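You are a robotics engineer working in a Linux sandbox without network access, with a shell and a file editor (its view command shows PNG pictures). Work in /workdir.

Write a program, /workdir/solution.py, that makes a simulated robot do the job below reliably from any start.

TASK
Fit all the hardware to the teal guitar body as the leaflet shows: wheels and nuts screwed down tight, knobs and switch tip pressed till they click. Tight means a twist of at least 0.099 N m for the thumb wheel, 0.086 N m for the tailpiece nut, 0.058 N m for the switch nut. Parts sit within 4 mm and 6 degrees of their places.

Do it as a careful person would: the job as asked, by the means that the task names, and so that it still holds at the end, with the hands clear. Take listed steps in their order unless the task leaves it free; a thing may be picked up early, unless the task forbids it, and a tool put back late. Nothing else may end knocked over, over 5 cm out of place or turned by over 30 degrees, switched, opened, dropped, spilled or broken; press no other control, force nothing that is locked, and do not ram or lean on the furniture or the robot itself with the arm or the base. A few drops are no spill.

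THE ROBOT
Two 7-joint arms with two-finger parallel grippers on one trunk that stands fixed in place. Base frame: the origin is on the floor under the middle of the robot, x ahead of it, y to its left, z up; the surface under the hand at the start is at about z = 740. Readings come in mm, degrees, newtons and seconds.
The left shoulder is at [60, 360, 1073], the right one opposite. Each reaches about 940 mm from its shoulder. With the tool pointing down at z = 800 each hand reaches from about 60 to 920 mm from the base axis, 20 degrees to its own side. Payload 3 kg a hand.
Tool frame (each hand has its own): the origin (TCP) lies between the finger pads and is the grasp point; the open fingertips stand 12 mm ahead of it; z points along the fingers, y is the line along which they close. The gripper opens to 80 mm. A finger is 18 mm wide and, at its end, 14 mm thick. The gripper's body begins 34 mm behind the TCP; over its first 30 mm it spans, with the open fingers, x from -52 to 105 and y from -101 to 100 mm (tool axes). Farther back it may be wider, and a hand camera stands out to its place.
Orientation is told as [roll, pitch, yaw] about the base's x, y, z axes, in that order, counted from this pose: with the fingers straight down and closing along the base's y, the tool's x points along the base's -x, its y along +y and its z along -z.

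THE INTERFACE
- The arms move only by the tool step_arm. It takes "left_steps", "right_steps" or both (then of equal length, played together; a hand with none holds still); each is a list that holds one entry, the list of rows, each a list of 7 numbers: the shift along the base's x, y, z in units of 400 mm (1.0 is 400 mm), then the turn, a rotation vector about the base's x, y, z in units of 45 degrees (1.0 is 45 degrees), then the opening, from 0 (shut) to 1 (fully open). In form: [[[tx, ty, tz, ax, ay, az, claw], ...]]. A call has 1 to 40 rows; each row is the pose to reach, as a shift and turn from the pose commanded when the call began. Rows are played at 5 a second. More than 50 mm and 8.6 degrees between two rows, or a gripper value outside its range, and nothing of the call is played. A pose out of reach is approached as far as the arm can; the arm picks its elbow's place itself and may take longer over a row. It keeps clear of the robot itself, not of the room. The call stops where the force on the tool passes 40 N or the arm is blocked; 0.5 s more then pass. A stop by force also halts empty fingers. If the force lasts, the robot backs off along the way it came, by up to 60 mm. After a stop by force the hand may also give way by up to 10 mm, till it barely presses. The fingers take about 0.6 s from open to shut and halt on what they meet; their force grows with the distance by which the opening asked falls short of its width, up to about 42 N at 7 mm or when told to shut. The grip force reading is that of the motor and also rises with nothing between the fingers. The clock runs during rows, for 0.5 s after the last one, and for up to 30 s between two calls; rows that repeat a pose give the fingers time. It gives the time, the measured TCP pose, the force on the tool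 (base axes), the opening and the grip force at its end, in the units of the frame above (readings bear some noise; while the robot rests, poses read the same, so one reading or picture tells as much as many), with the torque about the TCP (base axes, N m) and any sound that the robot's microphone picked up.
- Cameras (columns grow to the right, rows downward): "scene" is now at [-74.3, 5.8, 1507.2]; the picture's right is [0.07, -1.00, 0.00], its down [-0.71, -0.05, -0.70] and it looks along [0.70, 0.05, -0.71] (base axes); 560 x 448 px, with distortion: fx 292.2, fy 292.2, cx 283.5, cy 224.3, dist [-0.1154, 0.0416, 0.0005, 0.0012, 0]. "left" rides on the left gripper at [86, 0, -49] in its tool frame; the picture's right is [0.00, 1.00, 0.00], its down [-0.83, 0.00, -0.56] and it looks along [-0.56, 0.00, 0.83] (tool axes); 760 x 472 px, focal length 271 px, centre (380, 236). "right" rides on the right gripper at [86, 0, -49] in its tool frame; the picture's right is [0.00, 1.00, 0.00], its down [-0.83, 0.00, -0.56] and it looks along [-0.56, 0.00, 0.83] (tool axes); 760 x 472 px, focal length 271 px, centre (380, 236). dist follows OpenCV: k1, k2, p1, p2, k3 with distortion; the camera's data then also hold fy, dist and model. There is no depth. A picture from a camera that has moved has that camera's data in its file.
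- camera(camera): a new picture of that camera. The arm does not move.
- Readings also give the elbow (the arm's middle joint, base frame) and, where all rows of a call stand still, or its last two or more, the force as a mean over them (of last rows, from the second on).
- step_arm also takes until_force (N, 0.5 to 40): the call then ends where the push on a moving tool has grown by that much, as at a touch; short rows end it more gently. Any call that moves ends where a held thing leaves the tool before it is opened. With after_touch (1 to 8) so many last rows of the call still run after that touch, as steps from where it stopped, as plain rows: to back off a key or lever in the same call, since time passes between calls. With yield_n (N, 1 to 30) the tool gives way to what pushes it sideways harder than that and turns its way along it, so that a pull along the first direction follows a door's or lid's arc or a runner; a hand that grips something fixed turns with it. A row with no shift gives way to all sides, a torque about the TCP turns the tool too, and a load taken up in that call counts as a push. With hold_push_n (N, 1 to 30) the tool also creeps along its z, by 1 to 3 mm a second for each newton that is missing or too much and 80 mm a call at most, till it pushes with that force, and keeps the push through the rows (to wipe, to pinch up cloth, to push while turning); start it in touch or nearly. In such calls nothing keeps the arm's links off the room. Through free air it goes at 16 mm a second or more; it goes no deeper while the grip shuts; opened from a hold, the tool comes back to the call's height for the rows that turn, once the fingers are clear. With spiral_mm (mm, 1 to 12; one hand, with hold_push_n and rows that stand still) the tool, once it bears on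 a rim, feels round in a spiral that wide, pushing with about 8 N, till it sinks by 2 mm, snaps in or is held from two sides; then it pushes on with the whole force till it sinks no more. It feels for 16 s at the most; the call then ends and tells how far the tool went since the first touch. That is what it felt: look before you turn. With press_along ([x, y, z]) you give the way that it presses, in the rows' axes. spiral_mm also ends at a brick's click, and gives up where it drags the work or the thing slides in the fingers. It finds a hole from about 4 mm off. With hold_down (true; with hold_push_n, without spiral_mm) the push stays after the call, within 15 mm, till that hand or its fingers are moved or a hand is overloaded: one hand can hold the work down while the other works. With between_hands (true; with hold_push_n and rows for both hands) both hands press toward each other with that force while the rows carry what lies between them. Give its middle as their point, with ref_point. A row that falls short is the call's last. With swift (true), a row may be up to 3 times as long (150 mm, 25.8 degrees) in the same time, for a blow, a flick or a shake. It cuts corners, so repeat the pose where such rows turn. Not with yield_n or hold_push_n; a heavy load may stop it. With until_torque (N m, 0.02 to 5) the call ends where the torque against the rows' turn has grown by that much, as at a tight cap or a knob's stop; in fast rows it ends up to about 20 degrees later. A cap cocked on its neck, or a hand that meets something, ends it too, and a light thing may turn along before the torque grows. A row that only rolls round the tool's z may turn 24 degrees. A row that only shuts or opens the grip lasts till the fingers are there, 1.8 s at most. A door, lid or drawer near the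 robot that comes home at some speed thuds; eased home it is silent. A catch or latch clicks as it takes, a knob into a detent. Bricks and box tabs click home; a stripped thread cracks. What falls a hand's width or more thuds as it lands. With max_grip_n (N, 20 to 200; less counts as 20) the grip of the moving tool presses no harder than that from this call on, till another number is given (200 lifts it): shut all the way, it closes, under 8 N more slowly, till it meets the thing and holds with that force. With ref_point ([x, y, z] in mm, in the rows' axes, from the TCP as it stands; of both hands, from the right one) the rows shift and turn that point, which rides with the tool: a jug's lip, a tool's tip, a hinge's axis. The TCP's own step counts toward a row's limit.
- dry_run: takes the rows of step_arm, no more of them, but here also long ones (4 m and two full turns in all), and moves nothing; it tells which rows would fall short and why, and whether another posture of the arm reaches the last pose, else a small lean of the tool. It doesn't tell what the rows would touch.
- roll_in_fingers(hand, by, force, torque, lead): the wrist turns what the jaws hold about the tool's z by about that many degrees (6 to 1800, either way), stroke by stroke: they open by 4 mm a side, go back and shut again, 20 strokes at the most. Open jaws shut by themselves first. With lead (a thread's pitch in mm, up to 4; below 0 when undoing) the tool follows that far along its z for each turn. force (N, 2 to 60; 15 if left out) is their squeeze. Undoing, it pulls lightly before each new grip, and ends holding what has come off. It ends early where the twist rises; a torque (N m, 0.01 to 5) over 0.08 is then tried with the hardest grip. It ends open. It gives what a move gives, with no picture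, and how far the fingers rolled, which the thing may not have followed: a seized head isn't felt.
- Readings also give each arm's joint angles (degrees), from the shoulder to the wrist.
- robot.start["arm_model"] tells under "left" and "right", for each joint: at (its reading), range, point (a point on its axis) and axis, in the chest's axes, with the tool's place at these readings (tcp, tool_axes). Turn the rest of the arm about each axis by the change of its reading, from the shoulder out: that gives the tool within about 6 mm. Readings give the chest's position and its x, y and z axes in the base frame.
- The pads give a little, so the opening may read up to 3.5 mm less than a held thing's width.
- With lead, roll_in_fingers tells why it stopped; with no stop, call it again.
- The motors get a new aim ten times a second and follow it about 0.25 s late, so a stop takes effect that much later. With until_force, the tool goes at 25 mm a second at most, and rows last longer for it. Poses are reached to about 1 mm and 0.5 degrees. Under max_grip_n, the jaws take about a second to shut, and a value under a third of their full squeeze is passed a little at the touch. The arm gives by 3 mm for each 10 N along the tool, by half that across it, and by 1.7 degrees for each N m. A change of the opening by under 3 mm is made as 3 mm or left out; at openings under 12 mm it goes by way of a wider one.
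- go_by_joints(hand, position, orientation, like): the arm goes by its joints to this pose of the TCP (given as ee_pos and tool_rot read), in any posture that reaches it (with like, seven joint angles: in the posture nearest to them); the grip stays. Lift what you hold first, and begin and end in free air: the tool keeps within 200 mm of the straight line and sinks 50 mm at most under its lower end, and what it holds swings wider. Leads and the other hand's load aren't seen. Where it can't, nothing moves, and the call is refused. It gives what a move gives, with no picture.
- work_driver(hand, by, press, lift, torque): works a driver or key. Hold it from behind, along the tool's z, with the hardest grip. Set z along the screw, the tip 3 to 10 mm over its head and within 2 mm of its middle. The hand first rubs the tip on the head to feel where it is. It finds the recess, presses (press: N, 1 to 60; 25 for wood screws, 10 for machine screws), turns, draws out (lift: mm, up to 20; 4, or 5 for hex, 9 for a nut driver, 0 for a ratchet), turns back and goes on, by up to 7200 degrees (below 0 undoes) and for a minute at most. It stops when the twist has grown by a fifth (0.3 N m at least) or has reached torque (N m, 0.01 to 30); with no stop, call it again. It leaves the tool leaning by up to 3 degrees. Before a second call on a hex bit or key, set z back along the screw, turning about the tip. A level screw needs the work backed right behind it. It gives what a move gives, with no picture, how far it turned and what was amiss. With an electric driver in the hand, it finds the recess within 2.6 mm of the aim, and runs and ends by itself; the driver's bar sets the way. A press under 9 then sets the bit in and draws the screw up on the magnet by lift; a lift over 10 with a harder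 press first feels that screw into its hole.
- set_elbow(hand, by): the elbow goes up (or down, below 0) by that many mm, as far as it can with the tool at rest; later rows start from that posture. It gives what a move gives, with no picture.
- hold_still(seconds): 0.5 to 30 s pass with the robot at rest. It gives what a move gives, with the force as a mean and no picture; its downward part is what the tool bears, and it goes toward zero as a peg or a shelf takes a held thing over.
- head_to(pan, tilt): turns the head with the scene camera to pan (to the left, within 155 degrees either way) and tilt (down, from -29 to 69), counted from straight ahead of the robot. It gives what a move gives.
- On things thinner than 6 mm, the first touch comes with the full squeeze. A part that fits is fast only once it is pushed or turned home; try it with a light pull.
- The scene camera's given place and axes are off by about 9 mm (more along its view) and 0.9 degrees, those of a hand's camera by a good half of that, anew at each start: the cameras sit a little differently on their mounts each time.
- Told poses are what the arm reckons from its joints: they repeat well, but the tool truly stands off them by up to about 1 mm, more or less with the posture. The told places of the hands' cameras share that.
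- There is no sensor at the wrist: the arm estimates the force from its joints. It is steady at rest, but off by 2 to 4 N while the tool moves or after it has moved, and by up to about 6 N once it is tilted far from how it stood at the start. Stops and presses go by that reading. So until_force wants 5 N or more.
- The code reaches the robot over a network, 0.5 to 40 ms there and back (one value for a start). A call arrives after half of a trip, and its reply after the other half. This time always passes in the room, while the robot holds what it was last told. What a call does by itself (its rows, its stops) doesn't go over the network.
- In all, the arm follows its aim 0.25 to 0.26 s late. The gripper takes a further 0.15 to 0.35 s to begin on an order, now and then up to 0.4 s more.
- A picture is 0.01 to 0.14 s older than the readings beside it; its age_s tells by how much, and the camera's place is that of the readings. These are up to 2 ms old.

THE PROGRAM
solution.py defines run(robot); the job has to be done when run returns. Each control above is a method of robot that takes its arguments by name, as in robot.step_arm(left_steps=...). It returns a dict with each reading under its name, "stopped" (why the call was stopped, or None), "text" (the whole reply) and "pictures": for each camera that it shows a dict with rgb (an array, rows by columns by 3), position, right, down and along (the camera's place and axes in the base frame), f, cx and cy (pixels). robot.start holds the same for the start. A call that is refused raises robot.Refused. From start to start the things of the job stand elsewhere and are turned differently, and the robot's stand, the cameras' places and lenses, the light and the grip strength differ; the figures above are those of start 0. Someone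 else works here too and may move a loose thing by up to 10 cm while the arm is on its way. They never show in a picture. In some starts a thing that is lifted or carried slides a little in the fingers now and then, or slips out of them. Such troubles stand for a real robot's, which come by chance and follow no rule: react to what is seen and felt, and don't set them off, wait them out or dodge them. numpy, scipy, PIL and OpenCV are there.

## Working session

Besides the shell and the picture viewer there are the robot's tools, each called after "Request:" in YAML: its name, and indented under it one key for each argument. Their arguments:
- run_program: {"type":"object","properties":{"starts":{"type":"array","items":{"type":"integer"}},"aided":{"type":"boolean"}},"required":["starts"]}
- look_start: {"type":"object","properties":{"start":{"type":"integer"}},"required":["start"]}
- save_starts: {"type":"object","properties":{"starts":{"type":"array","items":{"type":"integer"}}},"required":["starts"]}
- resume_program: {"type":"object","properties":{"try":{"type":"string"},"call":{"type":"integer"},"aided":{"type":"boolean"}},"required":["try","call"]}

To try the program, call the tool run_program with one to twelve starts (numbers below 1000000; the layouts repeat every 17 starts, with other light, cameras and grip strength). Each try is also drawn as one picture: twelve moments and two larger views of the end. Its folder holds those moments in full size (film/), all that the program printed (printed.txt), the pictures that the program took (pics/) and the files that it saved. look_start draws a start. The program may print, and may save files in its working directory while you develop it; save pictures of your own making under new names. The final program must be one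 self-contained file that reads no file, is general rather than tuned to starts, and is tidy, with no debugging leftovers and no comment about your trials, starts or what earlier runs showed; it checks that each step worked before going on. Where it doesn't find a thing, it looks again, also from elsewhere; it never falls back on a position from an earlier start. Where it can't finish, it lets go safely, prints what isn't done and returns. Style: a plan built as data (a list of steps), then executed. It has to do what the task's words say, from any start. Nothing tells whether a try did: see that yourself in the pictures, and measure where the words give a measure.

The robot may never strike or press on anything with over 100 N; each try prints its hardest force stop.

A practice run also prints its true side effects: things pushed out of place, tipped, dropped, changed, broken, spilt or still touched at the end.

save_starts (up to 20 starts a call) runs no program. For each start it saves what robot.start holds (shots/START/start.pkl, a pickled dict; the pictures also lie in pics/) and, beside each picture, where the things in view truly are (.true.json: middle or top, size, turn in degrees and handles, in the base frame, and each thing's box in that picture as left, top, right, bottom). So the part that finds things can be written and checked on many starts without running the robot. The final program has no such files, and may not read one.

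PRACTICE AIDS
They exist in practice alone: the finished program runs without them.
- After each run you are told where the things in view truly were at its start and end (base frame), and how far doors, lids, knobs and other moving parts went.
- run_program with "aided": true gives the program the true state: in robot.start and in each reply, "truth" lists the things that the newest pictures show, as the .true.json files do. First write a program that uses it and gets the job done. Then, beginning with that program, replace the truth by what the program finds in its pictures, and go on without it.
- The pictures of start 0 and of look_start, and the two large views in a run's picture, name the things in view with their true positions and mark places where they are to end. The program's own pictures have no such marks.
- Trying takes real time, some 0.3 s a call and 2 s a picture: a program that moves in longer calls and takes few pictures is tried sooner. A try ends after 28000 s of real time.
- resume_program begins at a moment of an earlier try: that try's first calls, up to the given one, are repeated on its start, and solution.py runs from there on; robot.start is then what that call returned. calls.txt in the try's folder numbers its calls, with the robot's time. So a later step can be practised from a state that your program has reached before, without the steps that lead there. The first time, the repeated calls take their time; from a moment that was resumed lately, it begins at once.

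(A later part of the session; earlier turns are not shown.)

```bash
cd /workdir && cat src/50_arm.py
```

```text
# ---------------------------------------------------------------------------------------------
# The arms
# ---------------------------------------------------------------------------------------------

FULL_GRIP, FIRM_GRIP, LIGHT_GRIP = 200, 34, 20
TOUCH = 7.0


class Trouble(Exception):
    """Something didn't go as it should."""


class Arm:
    """One arm. `held` is the part in its fingers, in the tool's frame."""

    def __init__(self, robot, side):
        self.robot, self.side, self.sign = robot, side, 1 if side == 'left' else -1
        self.shoulder = np.array([60, 360 * self.sign, 1073])
        self.mid_wrist = -45 * self.sign
        self.rest = np.array([330.0, 560 * self.sign, 1000, 0, 0])
        self.mount, self.held, self.clicked = np.zeros(6), None, False
        self.read(robot.start)
        self.opening, self.plain_joints = self.gap, self.joints

    def read(self, reply):
        at, angles, self.joints, force, torque, self.gap = (reply[f'{self.side}_{name}'] for name in (
            'ee_pos', 'tool_rot', 'joint angles', 'ft_force', 'ft_torque', 'finger_gap'))
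        self.tool = pose(at)
        self.tool[:3, :3] = Rotation.from_euler('xyz', angles, degrees=True).as_matrix() * (-1, 1, -1)
        wound = self.bearing(at) + self.sign * self.joints[6]
        self.aim = np.r_[at, wound + wrap(angles[2] - wound), angles[1]]
        self.push, self.twist = force[2], torque[2]
        self.clicked |= any(row.startswith('heard') and ('snap' in row or 'click' in row)
                            for row in reply['text'].splitlines())

    def bearing(self, point):
        return np.degrees(np.arctan2(point[1] - self.shoulder[1], point[0] - self.shoulder[0]))

    def winding(self, aim):
        """How far the wrist is wound from the middle of its range at the aim."""
        tool = tool_pose(aim)
        wrist = carry(tool, (0, 0, -210))
        forearm = (wrist - self.shoulder - (0, 0, 0.2 * apart(wrist, self.shoulder))) @ tool[:3, :2]
        plain = aim[3] - self.bearing(wrist)
        return plain + wrap(np.degrees(np.arctan2(-forearm[1], -forearm[0])) - plain) - self.mid_wrist

    def wind(self, aim):
        """The aim, with its yaw counted as the wrist has to wind for it."""
        return aim - (0, 0, 0, 360 * round(self.winding(aim) / 360), 0)

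    def reaches(self, aim, spare=1.0):
        """Whether the aim lies within the arm's reach and the wrist's range, with something to spare."""
        tool = tool_pose(aim)
        wrist = carry(tool, (0, 0, -210)) - self.shoulder
        along = wrist @ tool[:3, 2]
        stretch = np.hypot(along, np.linalg.norm(wrist - along * tool[:3, 2]) - 88)
        in_line_with_forearm = not -35 < aim[4] < 55 and tool[:3, 2] @ pose(yaw=self.bearing(aim))[:3, 0] > 0.35
        return (214 + 10 * spare < stretch < 718 - 10 * spare and abs(self.winding(aim)) < 158 - 20 * spare
                and self.sign * aim[1] > -320 and not in_line_with_forearm)

    def rows(self, stations):
        """The rows that lead to the stations. A turn of over 180 degrees keeps its sense."""
        rows = []
        for aim in stations:
            turn = Rotation.from_matrix(tool_pose(aim)[:3, :3] @ self.tool[:3, :3].T).as_rotvec(degrees=True)
            if abs(aim[3] - self.aim[3]) > 150 and turn[2] * (aim[3] - self.aim[3]) < 0:
                turn *= 1 - 360 / np.linalg.norm(turn)
            rows.append([*(aim[:3] - self.aim[:3]) / 400, *turn / 45])
        return rows

    def steps(self, rows):
        return {f'{self.side}_steps': [[[*map(float, row), float(np.clip(self.opening / 80, 0, 1))] for row in rows]]}

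    def can_follow(self, aims):
        rows = self.rows(between([self.aim, *aims], 150, 45))
        return len(rows) <= 40 and 'fall short' not in self.robot.dry_run(**self.steps(rows))['text']

    def play(self, rows, **options):
        """Plays the rows, and tells whether they ran to their end."""
        try:
            reply = self.robot.step_arm(**self.steps(rows), **options)
        except self.robot.Refused as refusal:
            raise Trouble(f'a move was refused: {refusal}') from refusal
        self.read(reply)
        if self.held and (self.gap < 3 or 'left the tool' in str(reply['stopped'])):
            name, self.held = self.held.kind.name, None
            raise Trouble(f'the {name} has left the fingers')
        return not reply['stopped']

    def spans(self, width):
        """Whether the shut fingers have a thing of that width between them."""
        return width - 4 < self.gap < width + 2.5

    def go(self, *aims, stride=35.0, swing=8.0, **options):
        """Moves through the aims, and tells whether it did so without a stop."""
        stations = between([self.aim, *aims], stride, swing)
        return all(self.play(self.rows(stations[first:first + 25]), **options) for first in range(0, len(stations), 25))

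    def move(self, *aims, **options):
        """Moves through the aims in free air, and makes sure that it has arrived."""
        if not self.go(*aims, **options):
            raise Trouble(f'the {self.side} hand was stopped on its way')
        if np.abs(self.aim - aims[-1]).max() > 8:
            raise Trouble(f'the {self.side} hand fell short of its aim')

    def feel_to(self, *aims, stride=5.0):
        """Moves slowly through the aims till it touches something. Tells whether it met nothing."""
        return self.go(*aims, stride=stride, until_force=TOUCH)

    def roll(self, by, sink=0.0, swing=23.0):
        """Turns the upright hand about its own axis, and lets it sink as it turns."""
        last = np.r_[0, 0, -sink / 400, -self.tool[:3, 2] * by / 45]
        if not self.play(np.linspace(0, last, int(abs(by) / swing) + 2)[1:]):
            raise Trouble(f'the {self.side} hand was stopped as it turned')

    def unwind(self):
        """Goes to rest by the joints, in the posture that the arm began with."""
        with contextlib.suppress(self.robot.Refused):
            self.read(self.robot.go_by_joints(hand=self.side, position=self.rest[:3].tolist(), orientation=[0, 0, 0],
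                                              like=list(self.plain_joints)))

    def stay(self, count=1, **options):
        return self.play(np.zeros((count, 6)), **options)

    def open(self, gap):
        self.held, self.opening = None, min(gap, 80.0)
        self.stay(2)

    def close(self, force=FULL_GRIP):
        """Shuts the fingers. A jolt halts them, so they may have to be told again."""
        self.opening = 0.0
        for _ in range(3):
            if self.stay(3, max_grip_n=force):
                break

    def look(self):
        self.stay()
        return View(self.robot.camera(camera=self.side)['pictures'][self.side], self.aim[:3], self.gap, self.mount)


def camera_aim(eye, yaw, pitch):
    """The aim that brings the hand's camera to the given point."""
    return np.r_[np.subtract(eye, carry(tool_pose((0, 0, 0, yaw, pitch)), HAND_CAMERA[:3, 3])), yaw, pitch]


def backed(aim, height):
    """The aim, drawn back along the fingers till the TCP is at least at that height."""
    along = tool_pose(aim)[:3, 2]
    return aim + np.r_[along, 0, 0] * max(0.0, height - aim[2]) / along[2]


def lifted(aim, by):
    return aim + (0, 0, by, 0, 0)
```

```bash
cd /workdir && cat src/60_bench.py
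```

```text
# ---------------------------------------------------------------------------------------------
# What is known of the table, and planning among those things
# ---------------------------------------------------------------------------------------------

CARRY_LEVEL = BODY_TOP + 42
STEEPEST, FLATTEST = 50, -30


@dataclass(frozen=True)
class Grip:
    """A way to take a part: the tool's yaw from the part's, a skew on top of that, and its pitch.

    The TCP lies `along` from the part's middle, and the open fingers leave `room` on each side.
    They span the whole part, or pinch the `wall` on that side (1 or -1) of its window. A part that
    is askew is taken `rise` over its middle. One that is put down from this grip is tilted less by `righting`.
    """
    turn: float
    pitch: float = 0.0
    skew: float = 0.0
    along: float = 0.0
    room: float = 7.0
    righting: int = 0
    wall: int = 0
    rise: float = 0.0

    def width(self, part):
        """The size of what comes between the fingers."""
        axis = 0 if self.turn % 180 else 1
        whole = part.kind.extent(part.tilt)[axis]
        return (whole - part.kind.solid.window[axis]) / 2 if self.wall else whole

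    def slope(self, part):
        """The sine of the part's slope from one finger to the other."""
        return abs((part.ground @ pose(yaw=self.turn))[2, 1])

    def spot(self, part):
        """The middle of what comes between the fingers, in the frame under the part."""
        across = self.wall * (replace(self, wall=0).width(part) - self.width(part)) / 2
        return carry(pose(yaw=self.turn), (self.along, across, part.kind.extent(part.tilt)[2] / 2))

    def aim(self, part):
        """Where the hand takes the part. One that sticks out of a pocket can be taken by its ends, from outside it."""
        (x, y, z), base, height = carry(part.ground, self.spot(part)), part.ground[2, 3], part.kind.extent(part.tilt)[2]
        hold = max(0.6 * height, height - 15) if part.tilt % 180 or self.righting else part.kind.hold
        by_its_ends = part.tilt == 90 and self.turn % 180 and part.top > BODY_TOP + 5
        lowest = max(base if part.on_body else TABLE, BODY_TOP if by_its_ends else 0) + fingers_below(self.pitch) + 0.8
        return np.array([x, y, z + self.rise if part.askew else max(base + hold, lowest),
                         heading(part.ground) + self.turn + self.skew, self.pitch])

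    def opening(self, part):
        skew, lean = np.radians(abs(self.skew)), self.slope(part) * part.kind.extent(part.tilt)[2]
        return min(80, round(self.width(part) / np.cos(skew) + FINGER_WIDTH * np.tan(skew) + lean + 2 * self.room))

    def held(self, part, aim):
        """The part in the tool's frame, once the fingers have closed at the aim and squared it."""
        tool, (x, _, z) = tool_pose(aim), part.ground[:3, 2] @ pose(yaw=aim[3])[:3, :3]
        spot, turn = carry(part.ground, self.spot(part)), self.turn % (part.turns or 1)
        squared = part.kind.lying(part.tilt, -carry(pose(yaw=-self.turn), self.spot(part)), -turn)
        frame = np.linalg.inv(tool) @ pose(spot, aim[3], np.degrees(np.arctan2(x, z))) @ squared.frame
        frame[1, 3] -= within(tool, spot)[1]
        return Part(part.kind, frame, part.tilt - self.righting)


def turns_of(part):
    """The yaws from the part's own at which the fingers span it."""
    return (90, 270) if part.kind.long else range(0, 360, 90 if part.turns else 15)


def grips_of(part, pitches, skews=(0,), alongs=(0,)):
    """Groups of grips with these pitches, skews and offsets, the plainest first."""
    ways = sorted(itertools.product(pitches, skews, alongs), key=lambda way: np.abs(way).sum())
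    return [[Grip(turn, pitch, *way, room) for turn in turns_of(part)
             for way in set(itertools.product((skew, -skew), (along, -along)))]
            for (pitch, skew, along), room in itertools.product(ways, (7, 4))]


def leaning_grips(part):
    """Groups of grips for a part that is askew, at which both pads meet it. The deepest come first."""
    height = part.kind.extent(part.tilt)[2]
    sides = [(turn, 0) for turn in turns_of(part)]
    sides += itertools.product((0, 90, 180, 270), (1, -1)) if part.kind.solid.window else ()
    over_middle = carry(part.frame, part.kind.solid.corners())[:, 2].max() - part.middle[2]
    rises = [rise for rise in sorted({6, 10, height / 2 + 8, 18}) if rise < over_middle + FINGERTIP - 4]
    groups = [[Grip(turn, pitch, 0, offset, room, 0, wall, rise) for turn, wall in sides for offset in {along, -along}]
              for pitch, rise, along, room in itertools.product((0, 15, -15, 30), rises, (0, 6, 20), (7, 4))]
    groups = [[grip for grip in grips if grip.slope(part) * grip.width(part) < height / 2 + 4
               and abs(grip.along) < 0.3 * replace(grip, turn=grip.turn + 90, wall=0).width(part)] for grips in groups]
    return [grips for grips in groups if grips]


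def useful_grips(part):
    """Groups of grips with which the part can be set in or, where it has fallen over, be righted.

    A long part is righted by standing it on its end, and taking it anew from there.
    """
    if part.askew:
        return []
    if part.tilt == 0:
        return grips_of(part, (0, 10, -10, 20, -20))
    if part.tilt == part.kind.tilt:
        return [[Grip(0, STEEPEST)]]
    if part.tilt == ON_END:
        return [[Grip(90, STEEPEST - 90, along=-6, righting=ON_END)], [Grip(270, FLATTEST + 90, along=6, righting=ON_END)]]
    if part.kind.long:
        return [[Grip(90, STEEPEST, along=part.kind.solid.half[1] - 15, righting=part.tilt - ON_END)]]
    turns = range(0, 360, part.turns or 15)
    return [[Grip(turn, STEEPEST, along=5, room=room, righting=90) for turn in turns] for room in (7, 4)]


def moving_grips(part):
    """Groups of grips with which the part can be moved to another spot."""
    if part.askew:
        return leaning_grips(part)
    alongs = (0, 15, 30) if part.kind.long else (0, 4, 8)
    spanning = grips_of(part, (0, 10, -10, 20, -20, 30, -28, 38, 46, 50), (0, 20, 35, 50) if part.turns else (0,), alongs)
    pinching = [[Grip(turn, room=4, wall=wall) for turn in (0, 90, 180, 270) for wall in (1, -1)]]
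    return spanning + (pinching if part.kind.solid.window else [])


class Bench:
    """The body, the loose parts and the fixed things, and ways for a hand among them.

    `misses` are parts that were taken to be there and could not be had, and `bad_aims` grips that
    failed. `level` is the height at which a hand passes over everything.
    """

    def __init__(self):
        self.body, self.front, self.sides, self.leaflet = None, None, None, None
        self.loose, self.fixtures, self.stand, self.lumps = [], [], [], []
        self.caution, self.level = 1.0, CARRY_LEVEL
        self.out_of_reach, self.misses, self.bad_aims = [], [], []

    def furnish(self, front, sides, leaflet, width):
        """Takes note of the table, and of the wall, the sill and the leaflet with its prop, with margins."""
        self.front, self.sides = front, sides
        self.leaflet = span((0, 195), (-width / 2, width / 2), (0, 300)).placed(leaflet)
        self.fixtures = [span((front + 595, 2000), (-2000, 2000), (0, 2000)),
                         span((front + 534, 2000), (leaflet[1, 3], 2000), (847, 888))]
        self.fixtures += [span((-4, depth), (-half, half), (-8, 301)).placed(leaflet @ LEAFLET_FACE)
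                          for depth, half in ((12, width / 2 + 3), (180, width / 2 - 80))]

    def note_parts(self, parts):
        """Takes these as the loose parts. A part that lies on its stand tells where that is."""
        self.loose = parts
        for part in parts:
            if part.on_stand and part.score > 0.45:
                self.stand = [Solid(size, pose((*part.middle[:2], TABLE))) for size in ((60, 9), (24, 26))]

    def parts_of(self, kind, least):
        """The loose parts of a kind that have at least that score."""
        return [part for part in self.loose if part.kind is kind and part.score > least]

    def exchange(self, part, *others):
        """Takes these, or nothing, in the place of a loose part."""
        self.note_parts([known for known in self.loose if known is not part] + list(others))

    def missed(self, part):
        """How often a part of that kind was missed there. A miss of one that lay otherwise counts half."""
        return sum(1 if miss.tilt == part.tilt else 0.5 for miss in self.misses
                   if miss.kind is part.kind and np.linalg.norm(miss.middle - part.middle) < 5)

    def as_known(self, part):
        """A part just seen, as it was put down if its two ends look alike, and less likely for each miss there."""
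        exchanged = any(known.kind is part.kind and apart(known.middle, part.middle) < 22
                        and known.frame[:3, 2] @ part.frame[:3, 2] < -0.5 for known in self.loose)
        score = part.score * 0.8 ** self.missed(part)
        return replace(part.reversed if exchanged and not part.kind.spots else part, score=score)

    def may_lie(self, part):
        """Whether a loose part can lie like that: on bare table, on its stand, on the body or in a pocket."""
        point, (x, y, base) = part.middle[None], part.ground[:3, 3]
        if part.askew:
            return part.on_body and part.ground[2, 2] > 0.5
        if not part.on_body:
            return (self.front < x < self.front + 590 and self.sides[0] < y < self.sides[1]
                    and self.body.off_outline(point)[0] > 4 and self.leaflet.distance(point)[0] > 2
                    and (part.on_stand or all(solid.distance(point)[0] > 0 for solid in self.stand)))
        pocket = self.body.pocket_at(point[0], 0 if base < BODY_TOP - 10 else -8) if part.solid.round else None
        return (abs(base - (pocket or self.body).frame[2, 3]) < 3 and self.body.off_outline(point)[0] < 0
                and all(solid.distance(point)[0] > 4 for solid in self.body.solids))

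    @property
    def solids(self):
        loose = [part.solid for part in self.loose if part.score > 0.45]
        return self.fixtures + self.stand + self.lumps + loose + (self.body.solids if self.body else [])

    def clearance(self, aims, opening, held=None):
        """The least room round the hand and what it holds, at these aims.

        Room over the table counts tenfold, as its height is well known.
        """
        points = hand_points(round(opening))
        points = np.vstack([points, held.solid.surface(8)]) if held else points
        points = np.vstack([carry(tool_pose(aim), points) for aim in aims])
        low = points[points[:, 2] < self.level + 10]
        rooms = [30, 10 * (points[:, 2].min() - TABLE)] + [solid.distance(points).min() for solid in self.fixtures]
        if len(low) and self.body:
            rooms.append(self.body.room(low).min())
            bounds = span(*zip(low.min(0), low.max(0)))
            rooms += [solid.distance(low).min() for solid in self.solids[len(self.fixtures):]
                      if bounds.distance(solid.frame[None, :3, 3])[0] < 30 + max(solid.size)]
        return min(rooms)

    def above(self, aim, held=None):
        """The aim, drawn back till the hand and what it holds pass over everything."""
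        points = hand_points(40) if held is None else np.vstack([hand_points(40), held.solid.surface(30)])
        return backed(aim, aim[2] + self.level - carry(tool_pose(aim), points)[:, 2].min())

    def approach_room(self, arm, aim, opening):
        """The room that the open hand has on its way down to the aim; none at all where it doesn't reach."""
        top = self.above(aim)
        if not (arm.reaches(aim, self.caution) and arm.reaches(top, self.caution / 2)) or any(
                other is arm and (np.abs(goal - top) < 25).all() for other, goal in self.out_of_reach):
            return -np.inf
        room = self.clearance([aim], opening)
        if room < -3:
            return room
        return min(room, self.clearance(between([aim, top], 20, 1), opening))

    def route(self, arm, goal, opening):
        """Aims that lead the hand from where it is to the goal, clear of everything; or None."""
        start, level = arm.aim, max(arm.aim[2], goal[2])
        need = min(6, *(self.clearance([aim], opening, arm.held) - 1 for aim in (start, goal)))
        depths = (420, 520) if self.front is None else self.front + np.array([300, 220, 140, 60])
        detours = [[np.r_[x, start[1], level, a[3:]], np.r_[x, goal[1], level, b[3:]]]
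                   for a, b in ((start, goal), (start, start), (goal, goal)) for x in depths]
        for spare in (0.0, None):
            for detour in [[]] + detours:
                stations = between([start, *detour, goal], 20, 10)
                if ((spare is None or all(arm.reaches(aim, spare) for aim in stations))
                        and all(self.clearance([aim], opening, arm.held) >= need for aim in stations)
                        and arm.can_follow([*detour, goal])):
                    return [*detour, goal]
        return None

    def best_grip(self, arm, part, grips):
        """Of these grips the one with most room that winds the wrist least, or None."""
        def merit(grip):
            aim = arm.wind(grip.aim(part))
            offsets = (wrap(aim - bad, np.array([1e4, 1e4, 1e4, 180, 360])) for bad in self.bad_aims)
            if any((np.abs(offset) < (3, 3, 3, 25, 5)).all() for offset in offsets):
                return -np.inf
            room, wound = self.approach_room(arm, aim, grip.opening(part)), abs(aim[3] - arm.bearing(aim))
            return -np.inf if room < 2.5 * self.caution else min(room, grip.room - 0.7) - wound / 150
        merits = [merit(grip) for grip in grips]
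        return grips[int(np.argmax(merits))] if np.isfinite(max(merits)) else None

    def seat_aim(self, arm, step, held, yaw, height):
        """The aim that brings the held part to a height over its place, as far as the fingers allow."""
        aim = arm.wind(aim_of(self.body.frame @ step.frame(height, yaw) @ np.linalg.inv(held.frame)))
        return lifted(aim, max(0, self.body.frame[2, 3] + fingers_below(aim[4]) + 0.9 - aim[2]))

    def seat_yaw(self, arm, step, held, least):
        """The yaw on the body at which that hand sets the held part in best, with at least that room; or None."""
        def merit(yaw):
            aim = self.seat_aim(arm, step, held, yaw, step.start)
            over = self.seat_aim(arm, step, held, yaw, CARRY_LEVEL - BODY_TOP)
            room = self.approach_room(arm, aim, held.width + 5) if arm.reaches(over) else -np.inf
            view_off = apart(carry(pose(aim[:3], aim[3]), (60, 0, 0)), self.body.frame[:3, 3])
            return -np.inf if room < least else min(room, 7) - view_off / 60 - abs(aim[3] - arm.bearing(aim)) / 150
        yaws = range(0, 360, 15) if step.kind.solid.round else (0, 180)
        merits = [merit(yaw) for yaw in yaws]
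        return yaws[int(np.argmax(merits))] if np.isfinite(max(merits)) else None

    def useful_grip(self, arms, part, step):
        """An arm and a grip that take the part and set it in or right it; or None."""
        for arm, grips in itertools.product(arms, useful_grips(part)):
            grip = self.best_grip(arm, part, grips)
            if grip and (grip.righting or self.seat_yaw(arm, step, grip.held(part, grip.aim(part)), 0) is not None):
                return arm, grip
        return None

    def table_room(self, spots):
        """How far these spots on the table are from its front edge and from all that stands on it."""
        return np.min([spots[:, 0] - self.front, self.body.off_outline(spots)]
                      + [solid.distance(spots) for solid in (self.leaflet, *self.solids)], axis=0)

    def way_to_draw(self, arms, part):
        """An arm, an aim at which its shut fingers press on the part, and a shift to a freer place; or None."""
        others, pocket = copy.copy(self), self.body.pocket_at(part.middle)
        others.loose = [other for other in self.loose if other is not part]
        if part.askew or part.solid.window or part.on_body and not (pocket and part.solid.round):
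            return None
        if part.on_body:
            offset, leeway = within(pocket.frame, part.middle) * (1, 1, 0), pocket.half - (15.5, 10.5, 0)
            start = np.clip(offset, -leeway, leeway)
            start, end = carry(pocket.frame, [start, np.clip(start - offset, -leeway, leeway)])
            starts, shift, yaws, pitches = [start], end - start, heading(pocket.frame) + np.array([90, -90]), (0,)
        else:
            shifts, yaws, pitches = circle(0, 0, 0, 36)[:, :3], range(0, 360, 15), (0, 25, STEEPEST, FLATTEST)
            shift = shifts[others.table_room(part.middle + shifts).argmax()]
            ends = [(0, side * (part.kind.extent(part.tilt)[1] / 2 - 6), 0) for side in (1, -1) if part.turns]
            starts = [*np.linspace(part.middle, part.middle + shift, 11)[1:4], *(carry(part.ground, end) for end in ends)]

        def merit(way):
            arm, aim = way
            room, oddness = others.approach_room(arm, aim, 0), abs(aim[4]) + 3 * apart(aim, part.middle)
            return -np.inf if room < -1 else min(room, 3) - oddness / 50 - abs(arm.winding(aim)) / 500
        best = max(((arm, arm.wind(np.r_[start[:2], part.top + fingers_below(pitch) + 4, yaw, pitch]))
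                    for arm, start, yaw, pitch in itertools.product(arms, starts, yaws, pitches)), key=merit)
        return (*best, shift) if np.isfinite(merit(best)) else None

    def put_downs(self, arm, held, near):
        """Aims at which the hand can put the held part on bare table, nearest first, and the part as it would lie."""
        _, _, _, turn, pitch = aim_of(np.linalg.inv(held.ground))
        pitch, spare = (pitch, 0.7) if held.tilt == ON_END else (np.clip(pitch, FLATTEST, STEEPEST), 2)
        in_hand = replace(held, frame=tool_pose((0, 0, 0, turn, pitch)) @ held.frame)
        bottom = carry(in_hand.frame, held.kind.solid.corners())[:, 2].min()
        offset = np.r_[-in_hand.middle[:2], max(0.3 - bottom, fingers_below(pitch) + 0.8)]
        spots = level_grid((self.front + 210, np.mean(self.sides)), (130, np.ptp(self.sides) / 2 - 90), 28, TABLE + 4)
        spots = spots.reshape(-1, 3)
        room = self.table_room(spots) - max(held.kind.solid.size) / 2
        costs = np.linalg.norm(spots[:, :2] - near[:2], axis=1) - 6 * np.minimum(room, 45)
        for spot in spots[[i for i in np.argsort(costs) if room[i] > 12]]:
            for yaw in sorted(range(-180, 180, 30), key=abs):
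                part = held.kind.lying(held.tilt, (*spot[:2], TABLE), yaw)
                aim = arm.wind(np.r_[carry(part.ground, offset), yaw + turn, pitch])
                if arm.reaches(aim, spare) and self.approach_room(arm, aim, min(80, held.width + 20)) > 5:
                    yield aim, part

    def way_to_take(self, arms, part, step):
        """An arm and a grip for the part, and an aim to put it down at if it can't be set in at once; or None.

        Grips with little to spare are left out while the part may still be drawn clear.
        """
        useful = self.useful_grip(arms, part, step)
        if useful and not useful[1].righting:
            return (*useful, None)
        daring, others = copy.copy(self), copy.copy(self)
        daring.caution, others.loose = 0.25, [other for other in self.loose if other is not part and not other.on_body]
        benches = (self, daring) if part.on_body or self.missed(part) or not self.way_to_draw(arms, part) else (self,)
        ways = ((arm, grip) for bench, arm, grips in itertools.product(benches, arms, moving_grips(part))
                if (grip := bench.best_grip(arm, part, grips)))
        near = (part.middle + 2 * carry(self.body.frame, (*step.place, 0))) / 3
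        for arm, grip in itertools.islice(itertools.chain([useful] if useful else [], ways), 8):
            put_downs = others.put_downs(arm, grip.held(part, grip.aim(part)), near)
            every = 1 if part.turns or grip.righting else 5
            for aim, staged in itertools.islice(put_downs, 0, 60 * every, every):
                if others.useful_grip([arm] if staged.tilt == ON_END else arms, staged, step):
                    return arm, grip, aim
        return None

    def viewpoint(self, arms, point, eye):
        """An arm and an aim that have the point in sight from near the eye; or None."""
        ways = [(arm, arm.wind(self.above(np.r_[carry(pose(point, yaw), (shift, 0, 0)), yaw, pitch])))
                for arm in arms for yaw in range(0, 360, 20) for pitch, shift in ((0, 0), (25, 0), (50, 0), (50, 45))]
        ways.sort(key=lambda way: np.linalg.norm(carry(tool_pose(way[1]), HAND_CAMERA[:3, 3]) - eye)
                  + 25 * arms.index(way[0]))
        return next((way for way in ways if self.approach_room(*way, 80) > 8), None)

    def upright_aims(self, arm, step, height, opening):
        """The longest run of yaws at which the upright hand has room over the step's place, as aims."""
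        at = carry(self.body.frame, (*step.place, height))
        aims = [np.r_[at, arm.bearing(at) + wound, 0] for wound in arm.mid_wrist + np.arange(-144, 145, 12)]
        free = [arm.reaches(aim, 0.5) and arm.reaches(self.above(aim), 0.5)
                and self.clearance([aim, lifted(aim, 15)], opening) > 1 for aim in aims]
        runs = [[aim for aim, _ in run] for fits, run in itertools.groupby(zip(aims, free), lambda pair: pair[1]) if fits]
        return max(runs, key=len, default=[])
```

```bash
cd /workdir && sed -n 1,300p src/70_job.py
```

```text
# ---------------------------------------------------------------------------------------------
# The job
# ---------------------------------------------------------------------------------------------

TRIES = 8
SPOT_CONTRAST = 0.27


class Job:
    """`arm` is the arm at work. Parts of the `upset` kinds may have fallen, and may lie any way up."""

    def __init__(self, robot):
        self.robot, self.bench = robot, Bench()
        self.arms = [Arm(robot, 'left'), Arm(robot, 'right')]
        self.to_do, self.upset = list(PLAN), set()

    # Getting about

    def arms_near(self, point):
        return sorted(self.arms, key=lambda arm: apart(arm.shoulder, point))

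    def withdraw(self, arm):
        """Draws the hand up from among the things."""
        top = self.bench.above(arm.aim, arm.held)
        if top[2] > arm.aim[2] + 2:
            arm.go(top, stride=20)

    def drive(self, arm, goal, opening):
        """Takes the hand to the goal. An arm whose joints have wound up is unwound first, far from the leaflet."""
        bench, gap = self.bench, arm.gap if opening is None else opening
        self.withdraw(arm)
        way = bench.route(arm, goal, gap)
        if bench.front and (abs(arm.joints[0]) > 120 or way is None and abs(arm.joints[4]) > 70):
            note('unwind', arm.side, arm.joints)
            arm.go(np.r_[min(arm.aim[0], bench.front + 150), arm.aim[1], arm.rest[2], arm.aim[3:]])
            arm.unwind()
            way = bench.route(arm, goal, gap)
        if way is None:
            bench.out_of_reach.append((arm, goal))
            raise Trouble(f'no way is clear for the {arm.side} hand')
        arm.opening = arm.opening if opening is None else opening
        arm.move(*way)

    def park(self, arm):
        if np.abs(arm.aim - arm.rest).max() > 10:
            self.drive(arm, arm.rest, None)

    def travel(self, arm, goal, opening=None):
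        """Parks the other arm and takes this hand to the goal."""
        self.park(self.arms[arm is self.arms[0]])
        self.arm = arm
        self.drive(arm, goal, opening)

    def look_from(self, eye, pitch, yaw=0.0, opening=80, arm=None):
        """A view from that point, or from as near to it as the hand has room and reach."""
        arm = arm or self.arms_near(eye)[0]
        wanted = camera_aim(eye, yaw, pitch)
        for aim in np.linspace(wanted, (450, 300 * arm.sign, *wanted[2:]), 15):
            if arm.reaches(aim, 0.5) and self.bench.clearance([aim], opening) > 15:
                break
        self.travel(arm, aim, opening)
        return arm.look()

    # Looking

    def spot_body(self):
        """Roughly where the body lies, as the scene camera sees it with the arms out of the way."""
        for arm in self.arms:
            self.park(arm)
        for pan, tilt in ((0, 50), (30, 45), (-30, 45), (0, 65)):
            self.robot.head_to(pan=pan, tilt=tilt)
            centre = spot_teal(View(self.robot.camera(camera='scene')['pictures']['scene']))
            if centre is not None:
                return centre
        raise Trouble('the guitar body is not in sight')

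    def calibrate_camera(self, arm):
        """Finds the body, and how this hand's camera sits on its mount. Gives a view of the body."""
        for height in (190, 170, 210):
            centre = self.spot_body() if self.bench.body is None or height != 190 else self.bench.body.frame[:3, 3]
            views = [self.look_from(carry(pose(centre, yaw), (-85, 0, height)), 0, yaw, opening, arm)
                     for yaw, opening in ((0, 80), (-90 * arm.sign, 24))]
            mount, body = mount_from_pads(views), Body(None)
            views[0].remount(mount)
            body.frame, _ = body.search(views[0], centre[:2], 90, range(0, 360, 3))
            mount, share = calibrate(views, body, mount)
            note('calibrated', arm.side, mount, share, body.frame[:3, 3], heading(body.frame))
            if share > 0.68:
                arm.mount, self.bench.body = mount, body
                return views[0]
        raise Trouble(f"the {arm.side} camera doesn't show the guitar body clearly")

    def survey(self):
        """Finds the body, the table, the leaflet and the loose parts."""
        bench = self.bench
        middle = [self.calibrate_camera(arm) for arm in self.arms]
        x, y = bench.body.frame[:2, 3]
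        views = {sign: [self.look_from((x + dx, y + sign * dy, z), pitch) for dx, dy, z, pitch in
                        ((-140, 140, 1010, 25), (-75, 350, 1070, 20))] for sign in (-1, 1)}
        wide = [views[-1][1], views[1][1]]
        front = find_table_front(wide, bench.body) or find_table_front(
            [self.look_from((x - 170, y + dy, 1030), 20) for dy in (300, -300)], bench.body)
        if front is None:
            raise Trouble("the table's edge is not in sight")
        sides = [find_table_side(views[sign], front, y, sign) for sign in (-1, 1)]
        leaflet, share = find_leaflet(middle + wide, front + 600, bench.body)
        note('room', front, sides, leaflet[:2, 3], heading(leaflet), share)
        if share > 0.5:
            bench.furnish(front, sides, leaflet, 420)
        else:
            bench.furnish(front, sides, pose((front + 365, y, TABLE)), 700)
        for sign in (1, -1):
            views[sign].append(self.look_from((x + 75, y + sign * 350, 1020), 0))
            self.take_stock(views[sign], (front + 295, y + sign * 290), (295, 290))

    def models(self, kinds):
        """The ways in which parts of these kinds may lie, as far as they are still wanted."""
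        return [kind.lying(tilt) for kind in kinds if any(step.kind is kind for step in self.to_do)
                for tilt in (0, 90, *kind.slants) if tilt == kind.tilt or kind in self.upset and kind.may_tip]

    def take_stock(self, views, centre, half):
        """Brings the list of loose parts up to date within a patch of the table."""
        bench, screens = self.bench, self.bench.body.bulk
        within_patch = [part for part in bench.loose if (np.abs(part.middle[:2] - centre) < half).all() and not part.on_body]
        seen = [appraise(part, views, screens) for part in within_patch]
        seen += find_parts(views, self.models(KINDS), centre, half, TABLE, bench.may_lie, screens)
        parts = [part for part in bench.loose if part not in within_patch] + list(map(bench.as_known, seen))
        bench.note_parts(likeliest(parts, [step.kind for step in self.to_do]))
        note('stock', [(part.kind.name, part.tilt + part.askew, *part.middle.round().tolist(), round(float(part.score), 2)) for part in bench.loose])

    def take_stock_of_body(self, views):
        """Brings the list of loose parts up to date on the body. A part is the likelier, the more teal it hides."""
        bench, body, wanted = self.bench, self.bench.body, [step.kind for step in self.to_do]
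        bulk, bares = body.bulk, [body.bare(view) for view in views]
        masks = [np.dstack([bare, bare * ~view.teal]) for view, bare in zip(views, bares)]

        def hiding(part):
            """The share that it hides of the teal behind it, less what a small part in a pocket is granted."""
            core = carry(part.frame, part.kind.solid.core())
            seen = [(view, mask, unhidden(core, view.eye, bulk)) for view, mask in zip(views, masks)]
            bare, hidden = sum((view.sample(view.project(points[None]), mask)[0].sum(0) / len(core)
                                for view, mask, points in seen if len(points)), np.zeros(2))
            return (hidden + 0.09 * part.solid.round) / (bare + 0.3) - 0.3

        def allowed(part):
            return bench.may_lie(part) and hiding(part) > -0.1

        def rated(parts):
            return [bench.as_known(replace(part, score=part.score + 0.3 * hiding(part))) for part in parts if allowed(part)]
        levels = [(body.frame[:3, 3], 200)] + [(carry(body.frame, pocket.frame[:3, 3]), 36) for pocket in POCKETS]
        parts = [part for part in bench.loose if not part.on_body]
        for at, half in levels:
            parts += rated(find_parts(views, self.models(self.upset), at[:2], half, at[2], allowed, bulk + body.solids))
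        for kind in self.upset:
            found = [part for part in likeliest(parts, wanted) if part.kind is kind]
            if sum(part.score > 0.75 + 0.15 * part.on_body for part in found) < wanted.count(kind):
                parts += rated(find_askew(views, kind, body, [part.middle for part in found if part.on_body]))
        bench.note_parts(likeliest(parts, wanted))
        note('stock', [(part.kind.name, part.tilt + part.askew, *part.middle.round().tolist(), round(float(part.score), 2)) for part in bench.loose])

    def look_round(self, point):
        """Takes stock of the table round a point, from two sides."""
        views = [self.look_from((point[0] + dx, point[1] + dy, z), pitch)
                 for dx, dy, z, pitch in ((-110, 50, 980, 10), (-20, -50, 970, 25))]
        self.take_stock(views, point[:2], (150, 170))

    def look_again(self, part):
        """Takes stock of the body or the table, wherever the part was last seen."""
        if part.on_body:
            self.look_over_body()
        else:
            self.look_round(part.middle)

    def searches(self):
        """The looks that cover the table and the body, beginning near the hand."""
        middle = self.bench.body.frame[1, 3]
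        patches = [(self.bench.front + dx, middle + dy) for dx in (130, 400) for dy in (400, 140, -140, -400)]
        way = [self.arm.aim]
        while patches:
            patches.sort(key=lambda patch: apart(patch, way[-1]))
            way.append(patches.pop(0))
            yield functools.partial(self.look_round, way[-1])
        yield self.look_over_body

    def find(self, kind, searches):
        """The likeliest loose part of a kind, first of all one on the body. While one is missing, it is searched for."""
        wanted = [step.kind for step in self.to_do].count(kind)
        while len(self.bench.parts_of(kind, 0.6 if kind in self.upset else 0.45)) < wanted:
            self.upset.add(kind)
            search = next(searches, None)
            if search is None:
                break
            search()
        if not self.bench.parts_of(kind, 0):
            raise Trouble(f'no {kind.name} is in sight')
        return max(self.bench.parts_of(kind, 0), key=lambda part: part.score + (part.on_body and part.score > 0.6))

    def look_over_body(self):
        """Finds the body anew, wherever it has gone, and any loose part that lies on it."""
        body, views = self.bench.body, []
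        for along, back, pitch in ((-80, 60, 10), (-25, 145, 0), (60, 50, 10), (115, 145, 0)):
            view = self.look_from(carry(body.frame, (along, 0, 190)) - (back, 0, 0), pitch)
            frame, share = body.track(view, body.frame)
            if share < 0.6:
                frame, share = body.search(view, body.frame[:2, 3], 130, heading(body.frame) + np.arange(-60, 61, 3))
            note('body anew', frame[:3, 3], heading(frame), share)
            if share > 0.55:
                body.frame, views = frame, views + [view]
        if not views:
            raise Trouble('the guitar body is not where it was')
        self.take_stock_of_body(views)

    def track_body(self, view, doubtful=()):
        """Follows the body's small shifts in a close view. The doubtful solids may stand on it."""
        body = self.bench.body
        body.doubtful = doubtful
        frame, share = body.track(view, pose((*body.frame[:2, 3], BODY_TOP), heading(body.frame)))
        note('track', frame[:3, 3], heading(frame), share)
        if share < 0.45:
            raise Trouble('the guitar body is not where it was')
        body.frame = frame

    def which_way_up(self, part):
        """The part as it really lies, judged by the end at which its hole or its poles show."""
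        face, guesses, contrasts = 1 if part.kind.spots[0][2] else -1, (part, part.reversed), {}
        for side in (face, -face):
            way = self.bench.viewpoint(self.arms_near(part.middle), part.middle, carry(part.ground, (100 * side, 0, 130)))
            if way is None or max(contrasts.values(), default=0) > 1.5 * SPOT_CONTRAST:
                break
            self.travel(*way, 80)
            view = self.arm.look()
            sight = (view.eye - part.middle) / np.linalg.norm(view.eye - part.middle)
            for guess in guesses:
                if face * guess.frame[:3, 2] @ sight > 0.35:
                    contrast = spot_contrast(refine(guess, [view], reaches=(7, 5, 3, 2, 1.5)), view)
                    contrasts[guess] = max(contrast, contrasts.get(guess, 0))
        note('which way', part.kind.name, part.tilt, [round(contrasts.get(guess, -1), 2) for guess in guesses])
        best = max(guesses, key=lambda guess: contrasts.get(guess, SPOT_CONTRAST))
        self.bench.exchange(part, best)
        return best

    def inspect(self, arm, part):
        """Looks closely at a loose part. Gives it as it really is and lies, or None if it is gone."""
        view, base = arm.look(), part.ground[2, 3]
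        screens = self.bench.body.bulk + self.bench.body.solids

        def fitted(kind, near):
            guess = near if part.askew else kind.lying(part.tilt, (*near.middle[:2], base), heading(part.ground))
            reaches = (7, 5, 3, 2, 1.5) if near is part else (4, 3, 2, 1.5)
            return appraise(refine(guess, [view], screens, reaches, (1.5,) * 6 if part.askew else None), [view], screens)
        nearby = [part, *itertools.islice(propose(view, part, part.middle[:2], 16, base), 0 if part.askew else 4)]
        match, fit = max(((shape_match(fit, view, screens)[0], fit) for fit in (fitted(part.kind, near) for near in nearby)),
                         key=lambda pair: pair[0])
        trusted = part.score > 0.65
        fit.score = max(fit.score, 0.8 * match * trusted)
        rivals = [fitted(kind, fit) for kind in KINDS if kind is not part.kind and kind.solid.round == part.solid.round
                  and np.allclose(kind.solid.half[:2], part.solid.half[:2], rtol=0.3) and not (part.tilt or part.on_body)]
        best = max([fit, *rivals], key=lambda guess: guess.score + 0.1 * (trusted and guess is fit))
        note('inspect', part.kind.name, best.middle, best.middle - part.middle, round(match, 2), [(g.kind.name, round(g.score, 2)) for g in [fit, *rivals]])
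        seen = [best] if best.score > 0.4 else []
        self.bench.exchange(part, *seen)
        return best if seen else None

    def height_in_place(self, arm, step, heights):
        """The height at which the view shows the step's part at its place, near one of these; or None."""
        view, body = arm.look(), self.bench.body
        self.track_body(view, [step.kind.solid.placed(step.frame(height)) for height in heights])
        screens = body.bulk + [solid.placed(body.frame) for solid in body.parts.values()]
        fits = [refine(Part(step.kind, body.frame @ step.frame(height)), [view], screens, (4, 3, 2, 1.5),
                       (0.7, 0.7, 1.5, 0.01, 0.7, 0.7)) for height in heights]
        match, fit = max(((shape_match(fit, view, screens)[0], fit) for fit in fits), key=lambda pair: pair[0])
        match += 0.4 * (step.kind.colour == 'orange') * (colour_match(fit, view) - 0.5)
        x, y, height = within(body.frame, fit.frame[:3, 3])
        note('in place', step.kind.name, round(match, 2), np.array([x - step.place[0], y - step.place[1], height]))
        return height if match > (0.49 if fit.solid.round else 0.7) and apart((x, y), step.place) < 2.5 else None

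    # Handling

    def pick_up(self, step):
        """Gets a part for the step into a hand that can set it in, moving or righting it first if need be.

        While other parts are unaccounted for, the spot that it is to be moved to is looked at first.
        """
        bench, searches, looked = self.bench, self.searches(), False
        for _ in range(TRIES + 4):
            part = self.find(step.kind, searches)
            if part.kind.spots and not part.askew and part.tilt % 90 == 0 and (part.tilt or part.kind in self.upset):
                part = self.which_way_up(part)
            way = bench.way_to_take(self.arms_near(part.middle), part, step)
            if way is None:
                self.draw_clear(part)
                part.score = min(part.score, 0.4)
                bench.misses.append(part)
                self.look_again(part)
                continue
            arm, grip, put_down = way
            if put_down is not None and not looked and sum(other.score > 0.45 for other in bench.loose) < len(self.to_do):
                self.look_round(put_down)
                looked = True
```

```bash
cd /workdir && sed -n 300,600p src/70_job.py
```

```text
                looked = True
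                continue
            note('way', step.kind.name, part.middle, part.tilt, arm.side, grip, put_down)
            aim = arm.wind(grip.aim(part))
            self.travel(arm, bench.above(aim), grip.opening(part))
            if not arm.feel_to(backed(aim, aim[2] + 42)):
                raise Trouble(f'something stands in the way to the {step.kind.name}')
            seen = self.inspect(arm, part)
            if seen is None:
                bench.misses.append(part)
                self.look_again(part)
            elif (seen.kind is part.kind and apart(seen.middle, part.middle) < 6
                  and abs(wrap(heading(seen.ground) - heading(part.ground))) < 15):
                self.take(arm, seen, grip)
                if put_down is None:
                    bench.level = CARRY_LEVEL
                    return arm
                self.put_down(arm, put_down)
        raise Trouble(f'the {step.kind.name} could not be picked up')

    def draw_clear(self, part):
        """Presses on a part that lies close by a wall, and draws it to where the fingers can get round it."""
        way = self.bench.way_to_draw(self.arms_near(part.middle), part)
        note('drag', part.middle, way and (way[0].side, *way[1:]))
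        if way:
            arm, aim, shift = way
            self.travel(arm, self.bench.above(aim), 0)
            if arm.feel_to(aim) and not arm.feel_to(lifted(aim, -9), stride=2):
                arm.go(arm.aim + np.r_[shift, 0, 0], stride=2, hold_push_n=10, press_along=[0, 0, -1])
            arm.go(lifted(arm.aim, 15))

    def take(self, arm, part, grip):
        """Lowers the open hand round the part, shuts it and lifts."""
        aim = arm.wind(grip.aim(part))
        if not arm.feel_to(backed(aim, aim[2] + 35), aim) and arm.aim[2] > aim[2] + 1.5:
            self.bench.bad_aims.append(aim)
            raise Trouble(f'the fingers met something beside the {part.kind.name}')
        if not part.askew and part.top < aim[2] - fingers_below(aim[4]) + 2:
            arm.go(lifted(aim, -1.3))
        held = grip.held(part, arm.aim)
        arm.close()
        note('took', part.kind.name, arm.aim - aim, arm.gap)
        self.bench.exchange(part)
        unsure = grip.skew or part.askew or part.tilt and part.kind.long
        if not (arm.gap > 0.6 * grip.width(part) if unsure else arm.spans(grip.width(part))):
            self.bench.misses.append(part)
            self.bench.bad_aims.append(aim)
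            arm.open(grip.opening(part))
            raise Trouble(f'the fingers did not get hold of the {part.kind.name}')
        arm.held = held
        arm.move(lifted(aim, 12), self.bench.above(lifted(aim, 12), held), stride=15)

    def put_down(self, arm, aim):
        """Puts the held part down at the aim, and notes where it lies."""
        held = arm.held
        self.travel(arm, self.bench.above(lifted(aim, 12), held))
        arm.feel_to(lifted(aim, 12), aim)
        if arm.aim[2] > aim[2] + 12:
            self.bench.lumps.append(Solid((30, 20), pose((*aim[:2], TABLE))))
            raise Trouble('something lies where a part was to be put down')
        part = held.kind.lying(held.tilt, (*carry(arm.tool, held.middle)[:2], TABLE), heading(arm.tool @ held.ground))
        arm.open(arm.gap + 14)
        self.bench.level = max(self.bench.level, part.top + 12)
        self.withdraw(arm)
        self.bench.loose.append(part)
        if part.tilt != ON_END:
            self.look_round(part.middle)

    def check_hold(self, arm, view):
        """Corrects how the part sits in the fingers, where the view shows that clearly."""
        fit = refine(Part(arm.held.kind, view.tool @ arm.held.frame), [view], (), (8, 6, 4, 3, 2, 1.5),
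                     (1.5, 1.5, 1.0, 0.01, 2, 0.5))
        match, _ = shape_match(fit, view)
        seen = Part(fit.kind, np.linalg.inv(view.tool) @ fit.frame)
        note('hold', round(match, 2), seen.middle - arm.held.middle,
             Rotation.from_matrix(seen.frame[:3, :3] @ arm.held.frame[:3, :3].T).as_rotvec(degrees=True), arm.gap)
        if match > 0.4:
            arm.held = replace(arm.held, frame=pose((seen.middle - arm.held.middle) * (1, 0, 1)) @ arm.held.frame)
        view.blinds += [fit.solid]

    def set_in(self, arm, step):
        """Sets the held part in at its place and lets go of it."""
        bench = self.bench
        yaw = bench.seat_yaw(arm, step, arm.held, -2)
        if yaw is None:
            raise Trouble(f'there is no room to set the {step.kind.name} in')

        def aim(height):
            return bench.seat_aim(arm, step, arm.held, yaw, height)

        def depth():
            return within(bench.body.frame, carry(arm.tool, arm.held.frame[:3, 3]))[2]
        for _ in range(3):
            over = aim(CARRY_LEVEL - BODY_TOP)
            self.travel(arm, np.r_[over[:4], max(over[4], 0)])
            view = arm.look()
            self.check_hold(arm, view)
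            self.track_body(view)
            over = aim(CARRY_LEVEL - BODY_TOP)
            arm.move(over)
            if arm.feel_to(aim(step.entry + 3)):
                arm.feel_to(aim(step.start), stride=2)
            note('lowered', depth(), arm.aim - aim(step.start), arm.push)
            if depth() > step.entry - 2:
                arm.stay(10, hold_push_n=8, spiral_mm=3, press_along=[0, 0, -1])
                note('spiral', depth(), arm.aim - aim(step.start), arm.push)
            if arm.aim[2] - aim(step.start)[2] < max(2.5, 0.4 * (step.entry - step.start)):
                arm.open(arm.gap + 6)
                arm.go(lifted(arm.aim, 12), bench.above(lifted(arm.aim, 12)), stride=15)
                return
            arm.go(over, stride=15)
        raise Trouble(f'the {step.kind.name} does not go in')

    def hand_over_place(self, step, height, opening):
        """Brings an upright hand over the step's place. Gives the arm and the aims that it has room for."""
        choices = [(arm, self.bench.upright_aims(arm, step, height, opening)) for arm in self.arms]
        arm, aims = max(choices, key=lambda choice: min(len(choice[1]), 15) + 0.5 * (choice[0] is self.arm))
        if not aims:
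            raise Trouble(f'no hand has room over the {step.kind.name}')
        centre = self.bench.body.frame[:3, 3]
        facing = min(aims, key=lambda aim: apart(carry(pose(aim[:3], aim[3]), (60, 0, 0)), centre)
                     + (0.3 * abs(aim[3] - arm.aim[3]) if arm is self.arm else 0))
        self.travel(arm, self.bench.above(facing), opening)
        return arm, aims

    def screw(self, step):
        """Runs the part down with a light grip, then tightens it till the twist is well over what is asked.

        The arm reads a twist only roughly, so the mean of several short strokes counts.
        """
        kind = step.kind
        width, lowest = kind.solid.size[0], step.seat + 0.3 * kind.solid.height + FINGERTIP
        arm, aims = self.hand_over_place(step, lowest, width + 8)
        height = self.height_in_place(arm, step, (step.start, step.seat))
        if height is None:
            raise Trouble(f'the {kind.name} is not on its thread')
        first = np.r_[carry(self.bench.body.frame, (*step.place, lowest + step.lead)), aims[-1][3:]]
        sweep = first[3] - aims[0][3]
        arm.move(lifted(first, arm.aim[2] - first[2]))
        if not arm.feel_to(first):
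            raise Trouble(f'the fingers met something beside the {kind.name}')

        def grasp(force):
            arm.close(force)
            if not arm.spans(width):
                raise Trouble(f'the fingers did not get hold of the {kind.name}')

        def stroke(force, by, swing):
            """Turns the part, and tells the twist that falls away as the fingers open."""
            if arm.aim[3] - by < first[3] - sweep - 2:
                arm.roll(first[3] - arm.aim[3], arm.aim[2] - first[2])
                arm.move(first)
            grasp(force)
            arm.roll(-by, step.lead * by / 360, swing)
            twist = arm.twist
            arm.open(width + 8)
            note('stroke', force, by, round(twist - arm.twist, 3), arm.aim[:3] - first[:3])
            return twist - arm.twist

        def pull():
            """Tries the part with a light pull. One that lies upside down sinks past the thread, and comes off."""
            grasp(FIRM_GRIP)
            gripped = arm.aim
            if arm.feel_to(lifted(gripped, 8), stride=1) and arm.spans(width):
                loose = kind.lying(180 * sunk, carry(self.bench.body.frame, (*step.place, height)))
                arm.held = Grip(0).held(loose, gripped)
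                raise Trouble(f'the {kind.name} does not take its thread')
            arm.open(width + 8)
            arm.move(gripped)
        turns, sunk = (step.start - step.seat) / step.lead + 0.3, height < (step.start + step.seat) / 2
        if sunk:
            pull()
        for share in (1, 0.3, 0.7):
            for _ in range(int(np.ceil(360 * share * turns / sweep))):
                stroke(LIGHT_GRIP, sweep, 23)
            for force, margin in ((FIRM_GRIP, 0.06), (FULL_GRIP, 0.04)):
                twist = np.mean([stroke(force, 12, 2.5) for _ in range(6)])
                if twist > step.tight + margin:
                    print(f'{kind.name}: tight at {twist:.2f} N m, with a {"firm" if force == FIRM_GRIP else "full"} grip')
                    self.withdraw(arm)
                    return
            pull()
        raise Trouble(f'the {kind.name} does not come tight')

    def press(self, step):
        """Presses on the part with the shut fingers, harder and harder, till it clicks."""
        top = step.start + step.kind.solid.height + FINGERTIP
        arm, _ = self.hand_over_place(step, top, 50)
        height = self.height_in_place(arm, step, (step.start, step.start + 4))
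        if height is None:
            raise Trouble(f'the {step.kind.name} is not on its shaft')
        at = carry(self.bench.body.frame, (*step.place, top))
        arm.move(np.r_[at[:2], max(arm.aim[2], at[2] + 14), arm.aim[3:]])
        arm.close(LIGHT_GRIP)
        arm.feel_to(np.r_[at[:2], at[2] - 6, arm.aim[3:]], stride=2)
        for _ in range(25):
            note('press', arm.aim[2] - at[2], arm.push, arm.clicked)
            if arm.clicked or arm.push > 37 or not arm.go(lifted(arm.aim, -1.5)):
                break
        arm.go(np.r_[at[:2], at[2] + 20, arm.aim[3:]], stride=15)
        if not arm.clicked:
            raise Trouble(f'the {step.kind.name} did not click')

    def is_in(self, step, heights, proofs=1):
        """Looks whether the step's part is at its place, at about one of these heights, in so many of three views."""
        arm, aims = self.hand_over_place(step, self.bench.level - BODY_TOP + FINGERTIP, 80)
        for spare, aim in ((2, None), (1, aims[len(aims) // 4]), (0, aims[3 * len(aims) // 4])):
            if aim is not None:
                self.travel(arm, self.bench.above(aim))
            height = self.height_in_place(arm, step, heights)
            proofs -= height is not None and min(heights) - 2.5 < height < max(heights) + 2.5
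            if not 0 < proofs <= spare:
                break
        return proofs == 0

    def recover(self, step, mishap):
        """Frees the hand and sees how things stand after a trouble. Tells whether the part is at its place."""
        self.upset.add(step.kind)
        self.bench.level = CARRY_LEVEL + (0 if step.kind.solid.round else 32)
        self.let_go()
        self.look_over_body()
        if self.is_in(step, (step.start, step.seat), 2):
            place = carry(self.bench.body.frame, (*step.place, 0))
            self.bench.note_parts([part for part in self.bench.loose if apart(part.middle, place) > 8])
            return True
        self.look_round(mishap)
        return False

    def carry_out(self, step):
        """Does one step of the plan, and tries again after a trouble."""
        mishap = None
        for _ in range(TRIES):
            try:
                if mishap is None or not self.recover(step, mishap):
                    for arm in self.arms:
                        arm.clicked = False
                    self.set_in(self.pick_up(step), step)
                if step.finish != 'rest':
                    getattr(self, step.finish)(step)
                if not self.is_in(step, (step.seat,)):
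                    raise Trouble(f'the {step.kind.name} is not seated')
                self.bench.body.parts[step] = step.kind.solid.placed(step.frame(step.seat))
                self.bench.level = CARRY_LEVEL
                self.bench.note_parts([part for part in self.bench.loose if not part.on_body])
                self.to_do.remove(step)
                return
            except Trouble as trouble:
                print(f'{step.kind.name}: {trouble}; looking again')
                mishap = self.arm.aim[:3]
        raise Trouble(f'the {step.kind.name} could not be fitted')

    def let_go(self):
        """Frees the working hand: a held part goes on the table, anything else stays where it is."""
        arm = self.arm
        if arm.held is None and arm.opening == 0 and arm.gap > 3:
            arm.open(arm.gap + 8)
        self.withdraw(arm)
        for _ in range(3):
            if arm.held:
                with contextlib.suppress(Trouble, StopIteration):
                    self.put_down(arm, next(self.bench.put_downs(arm, arm.held, arm.aim))[0])


def run(robot):
    job = Job(robot)
    try:
        job.survey()
        for step in PLAN:
            job.carry_out(step)
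            note('DONE', step.kind.name)
    except Trouble as trouble:
        print(f'Stopping: {trouble}.')
    with contextlib.suppress(Trouble):
        job.let_go()
    for arm in job.arms:
        with contextlib.suppress(Trouble):
            job.park(arm)
    print('Not done: ' + ', '.join(step.kind.name for step in job.to_do) if job.to_do else 'All the hardware is fitted.')
```

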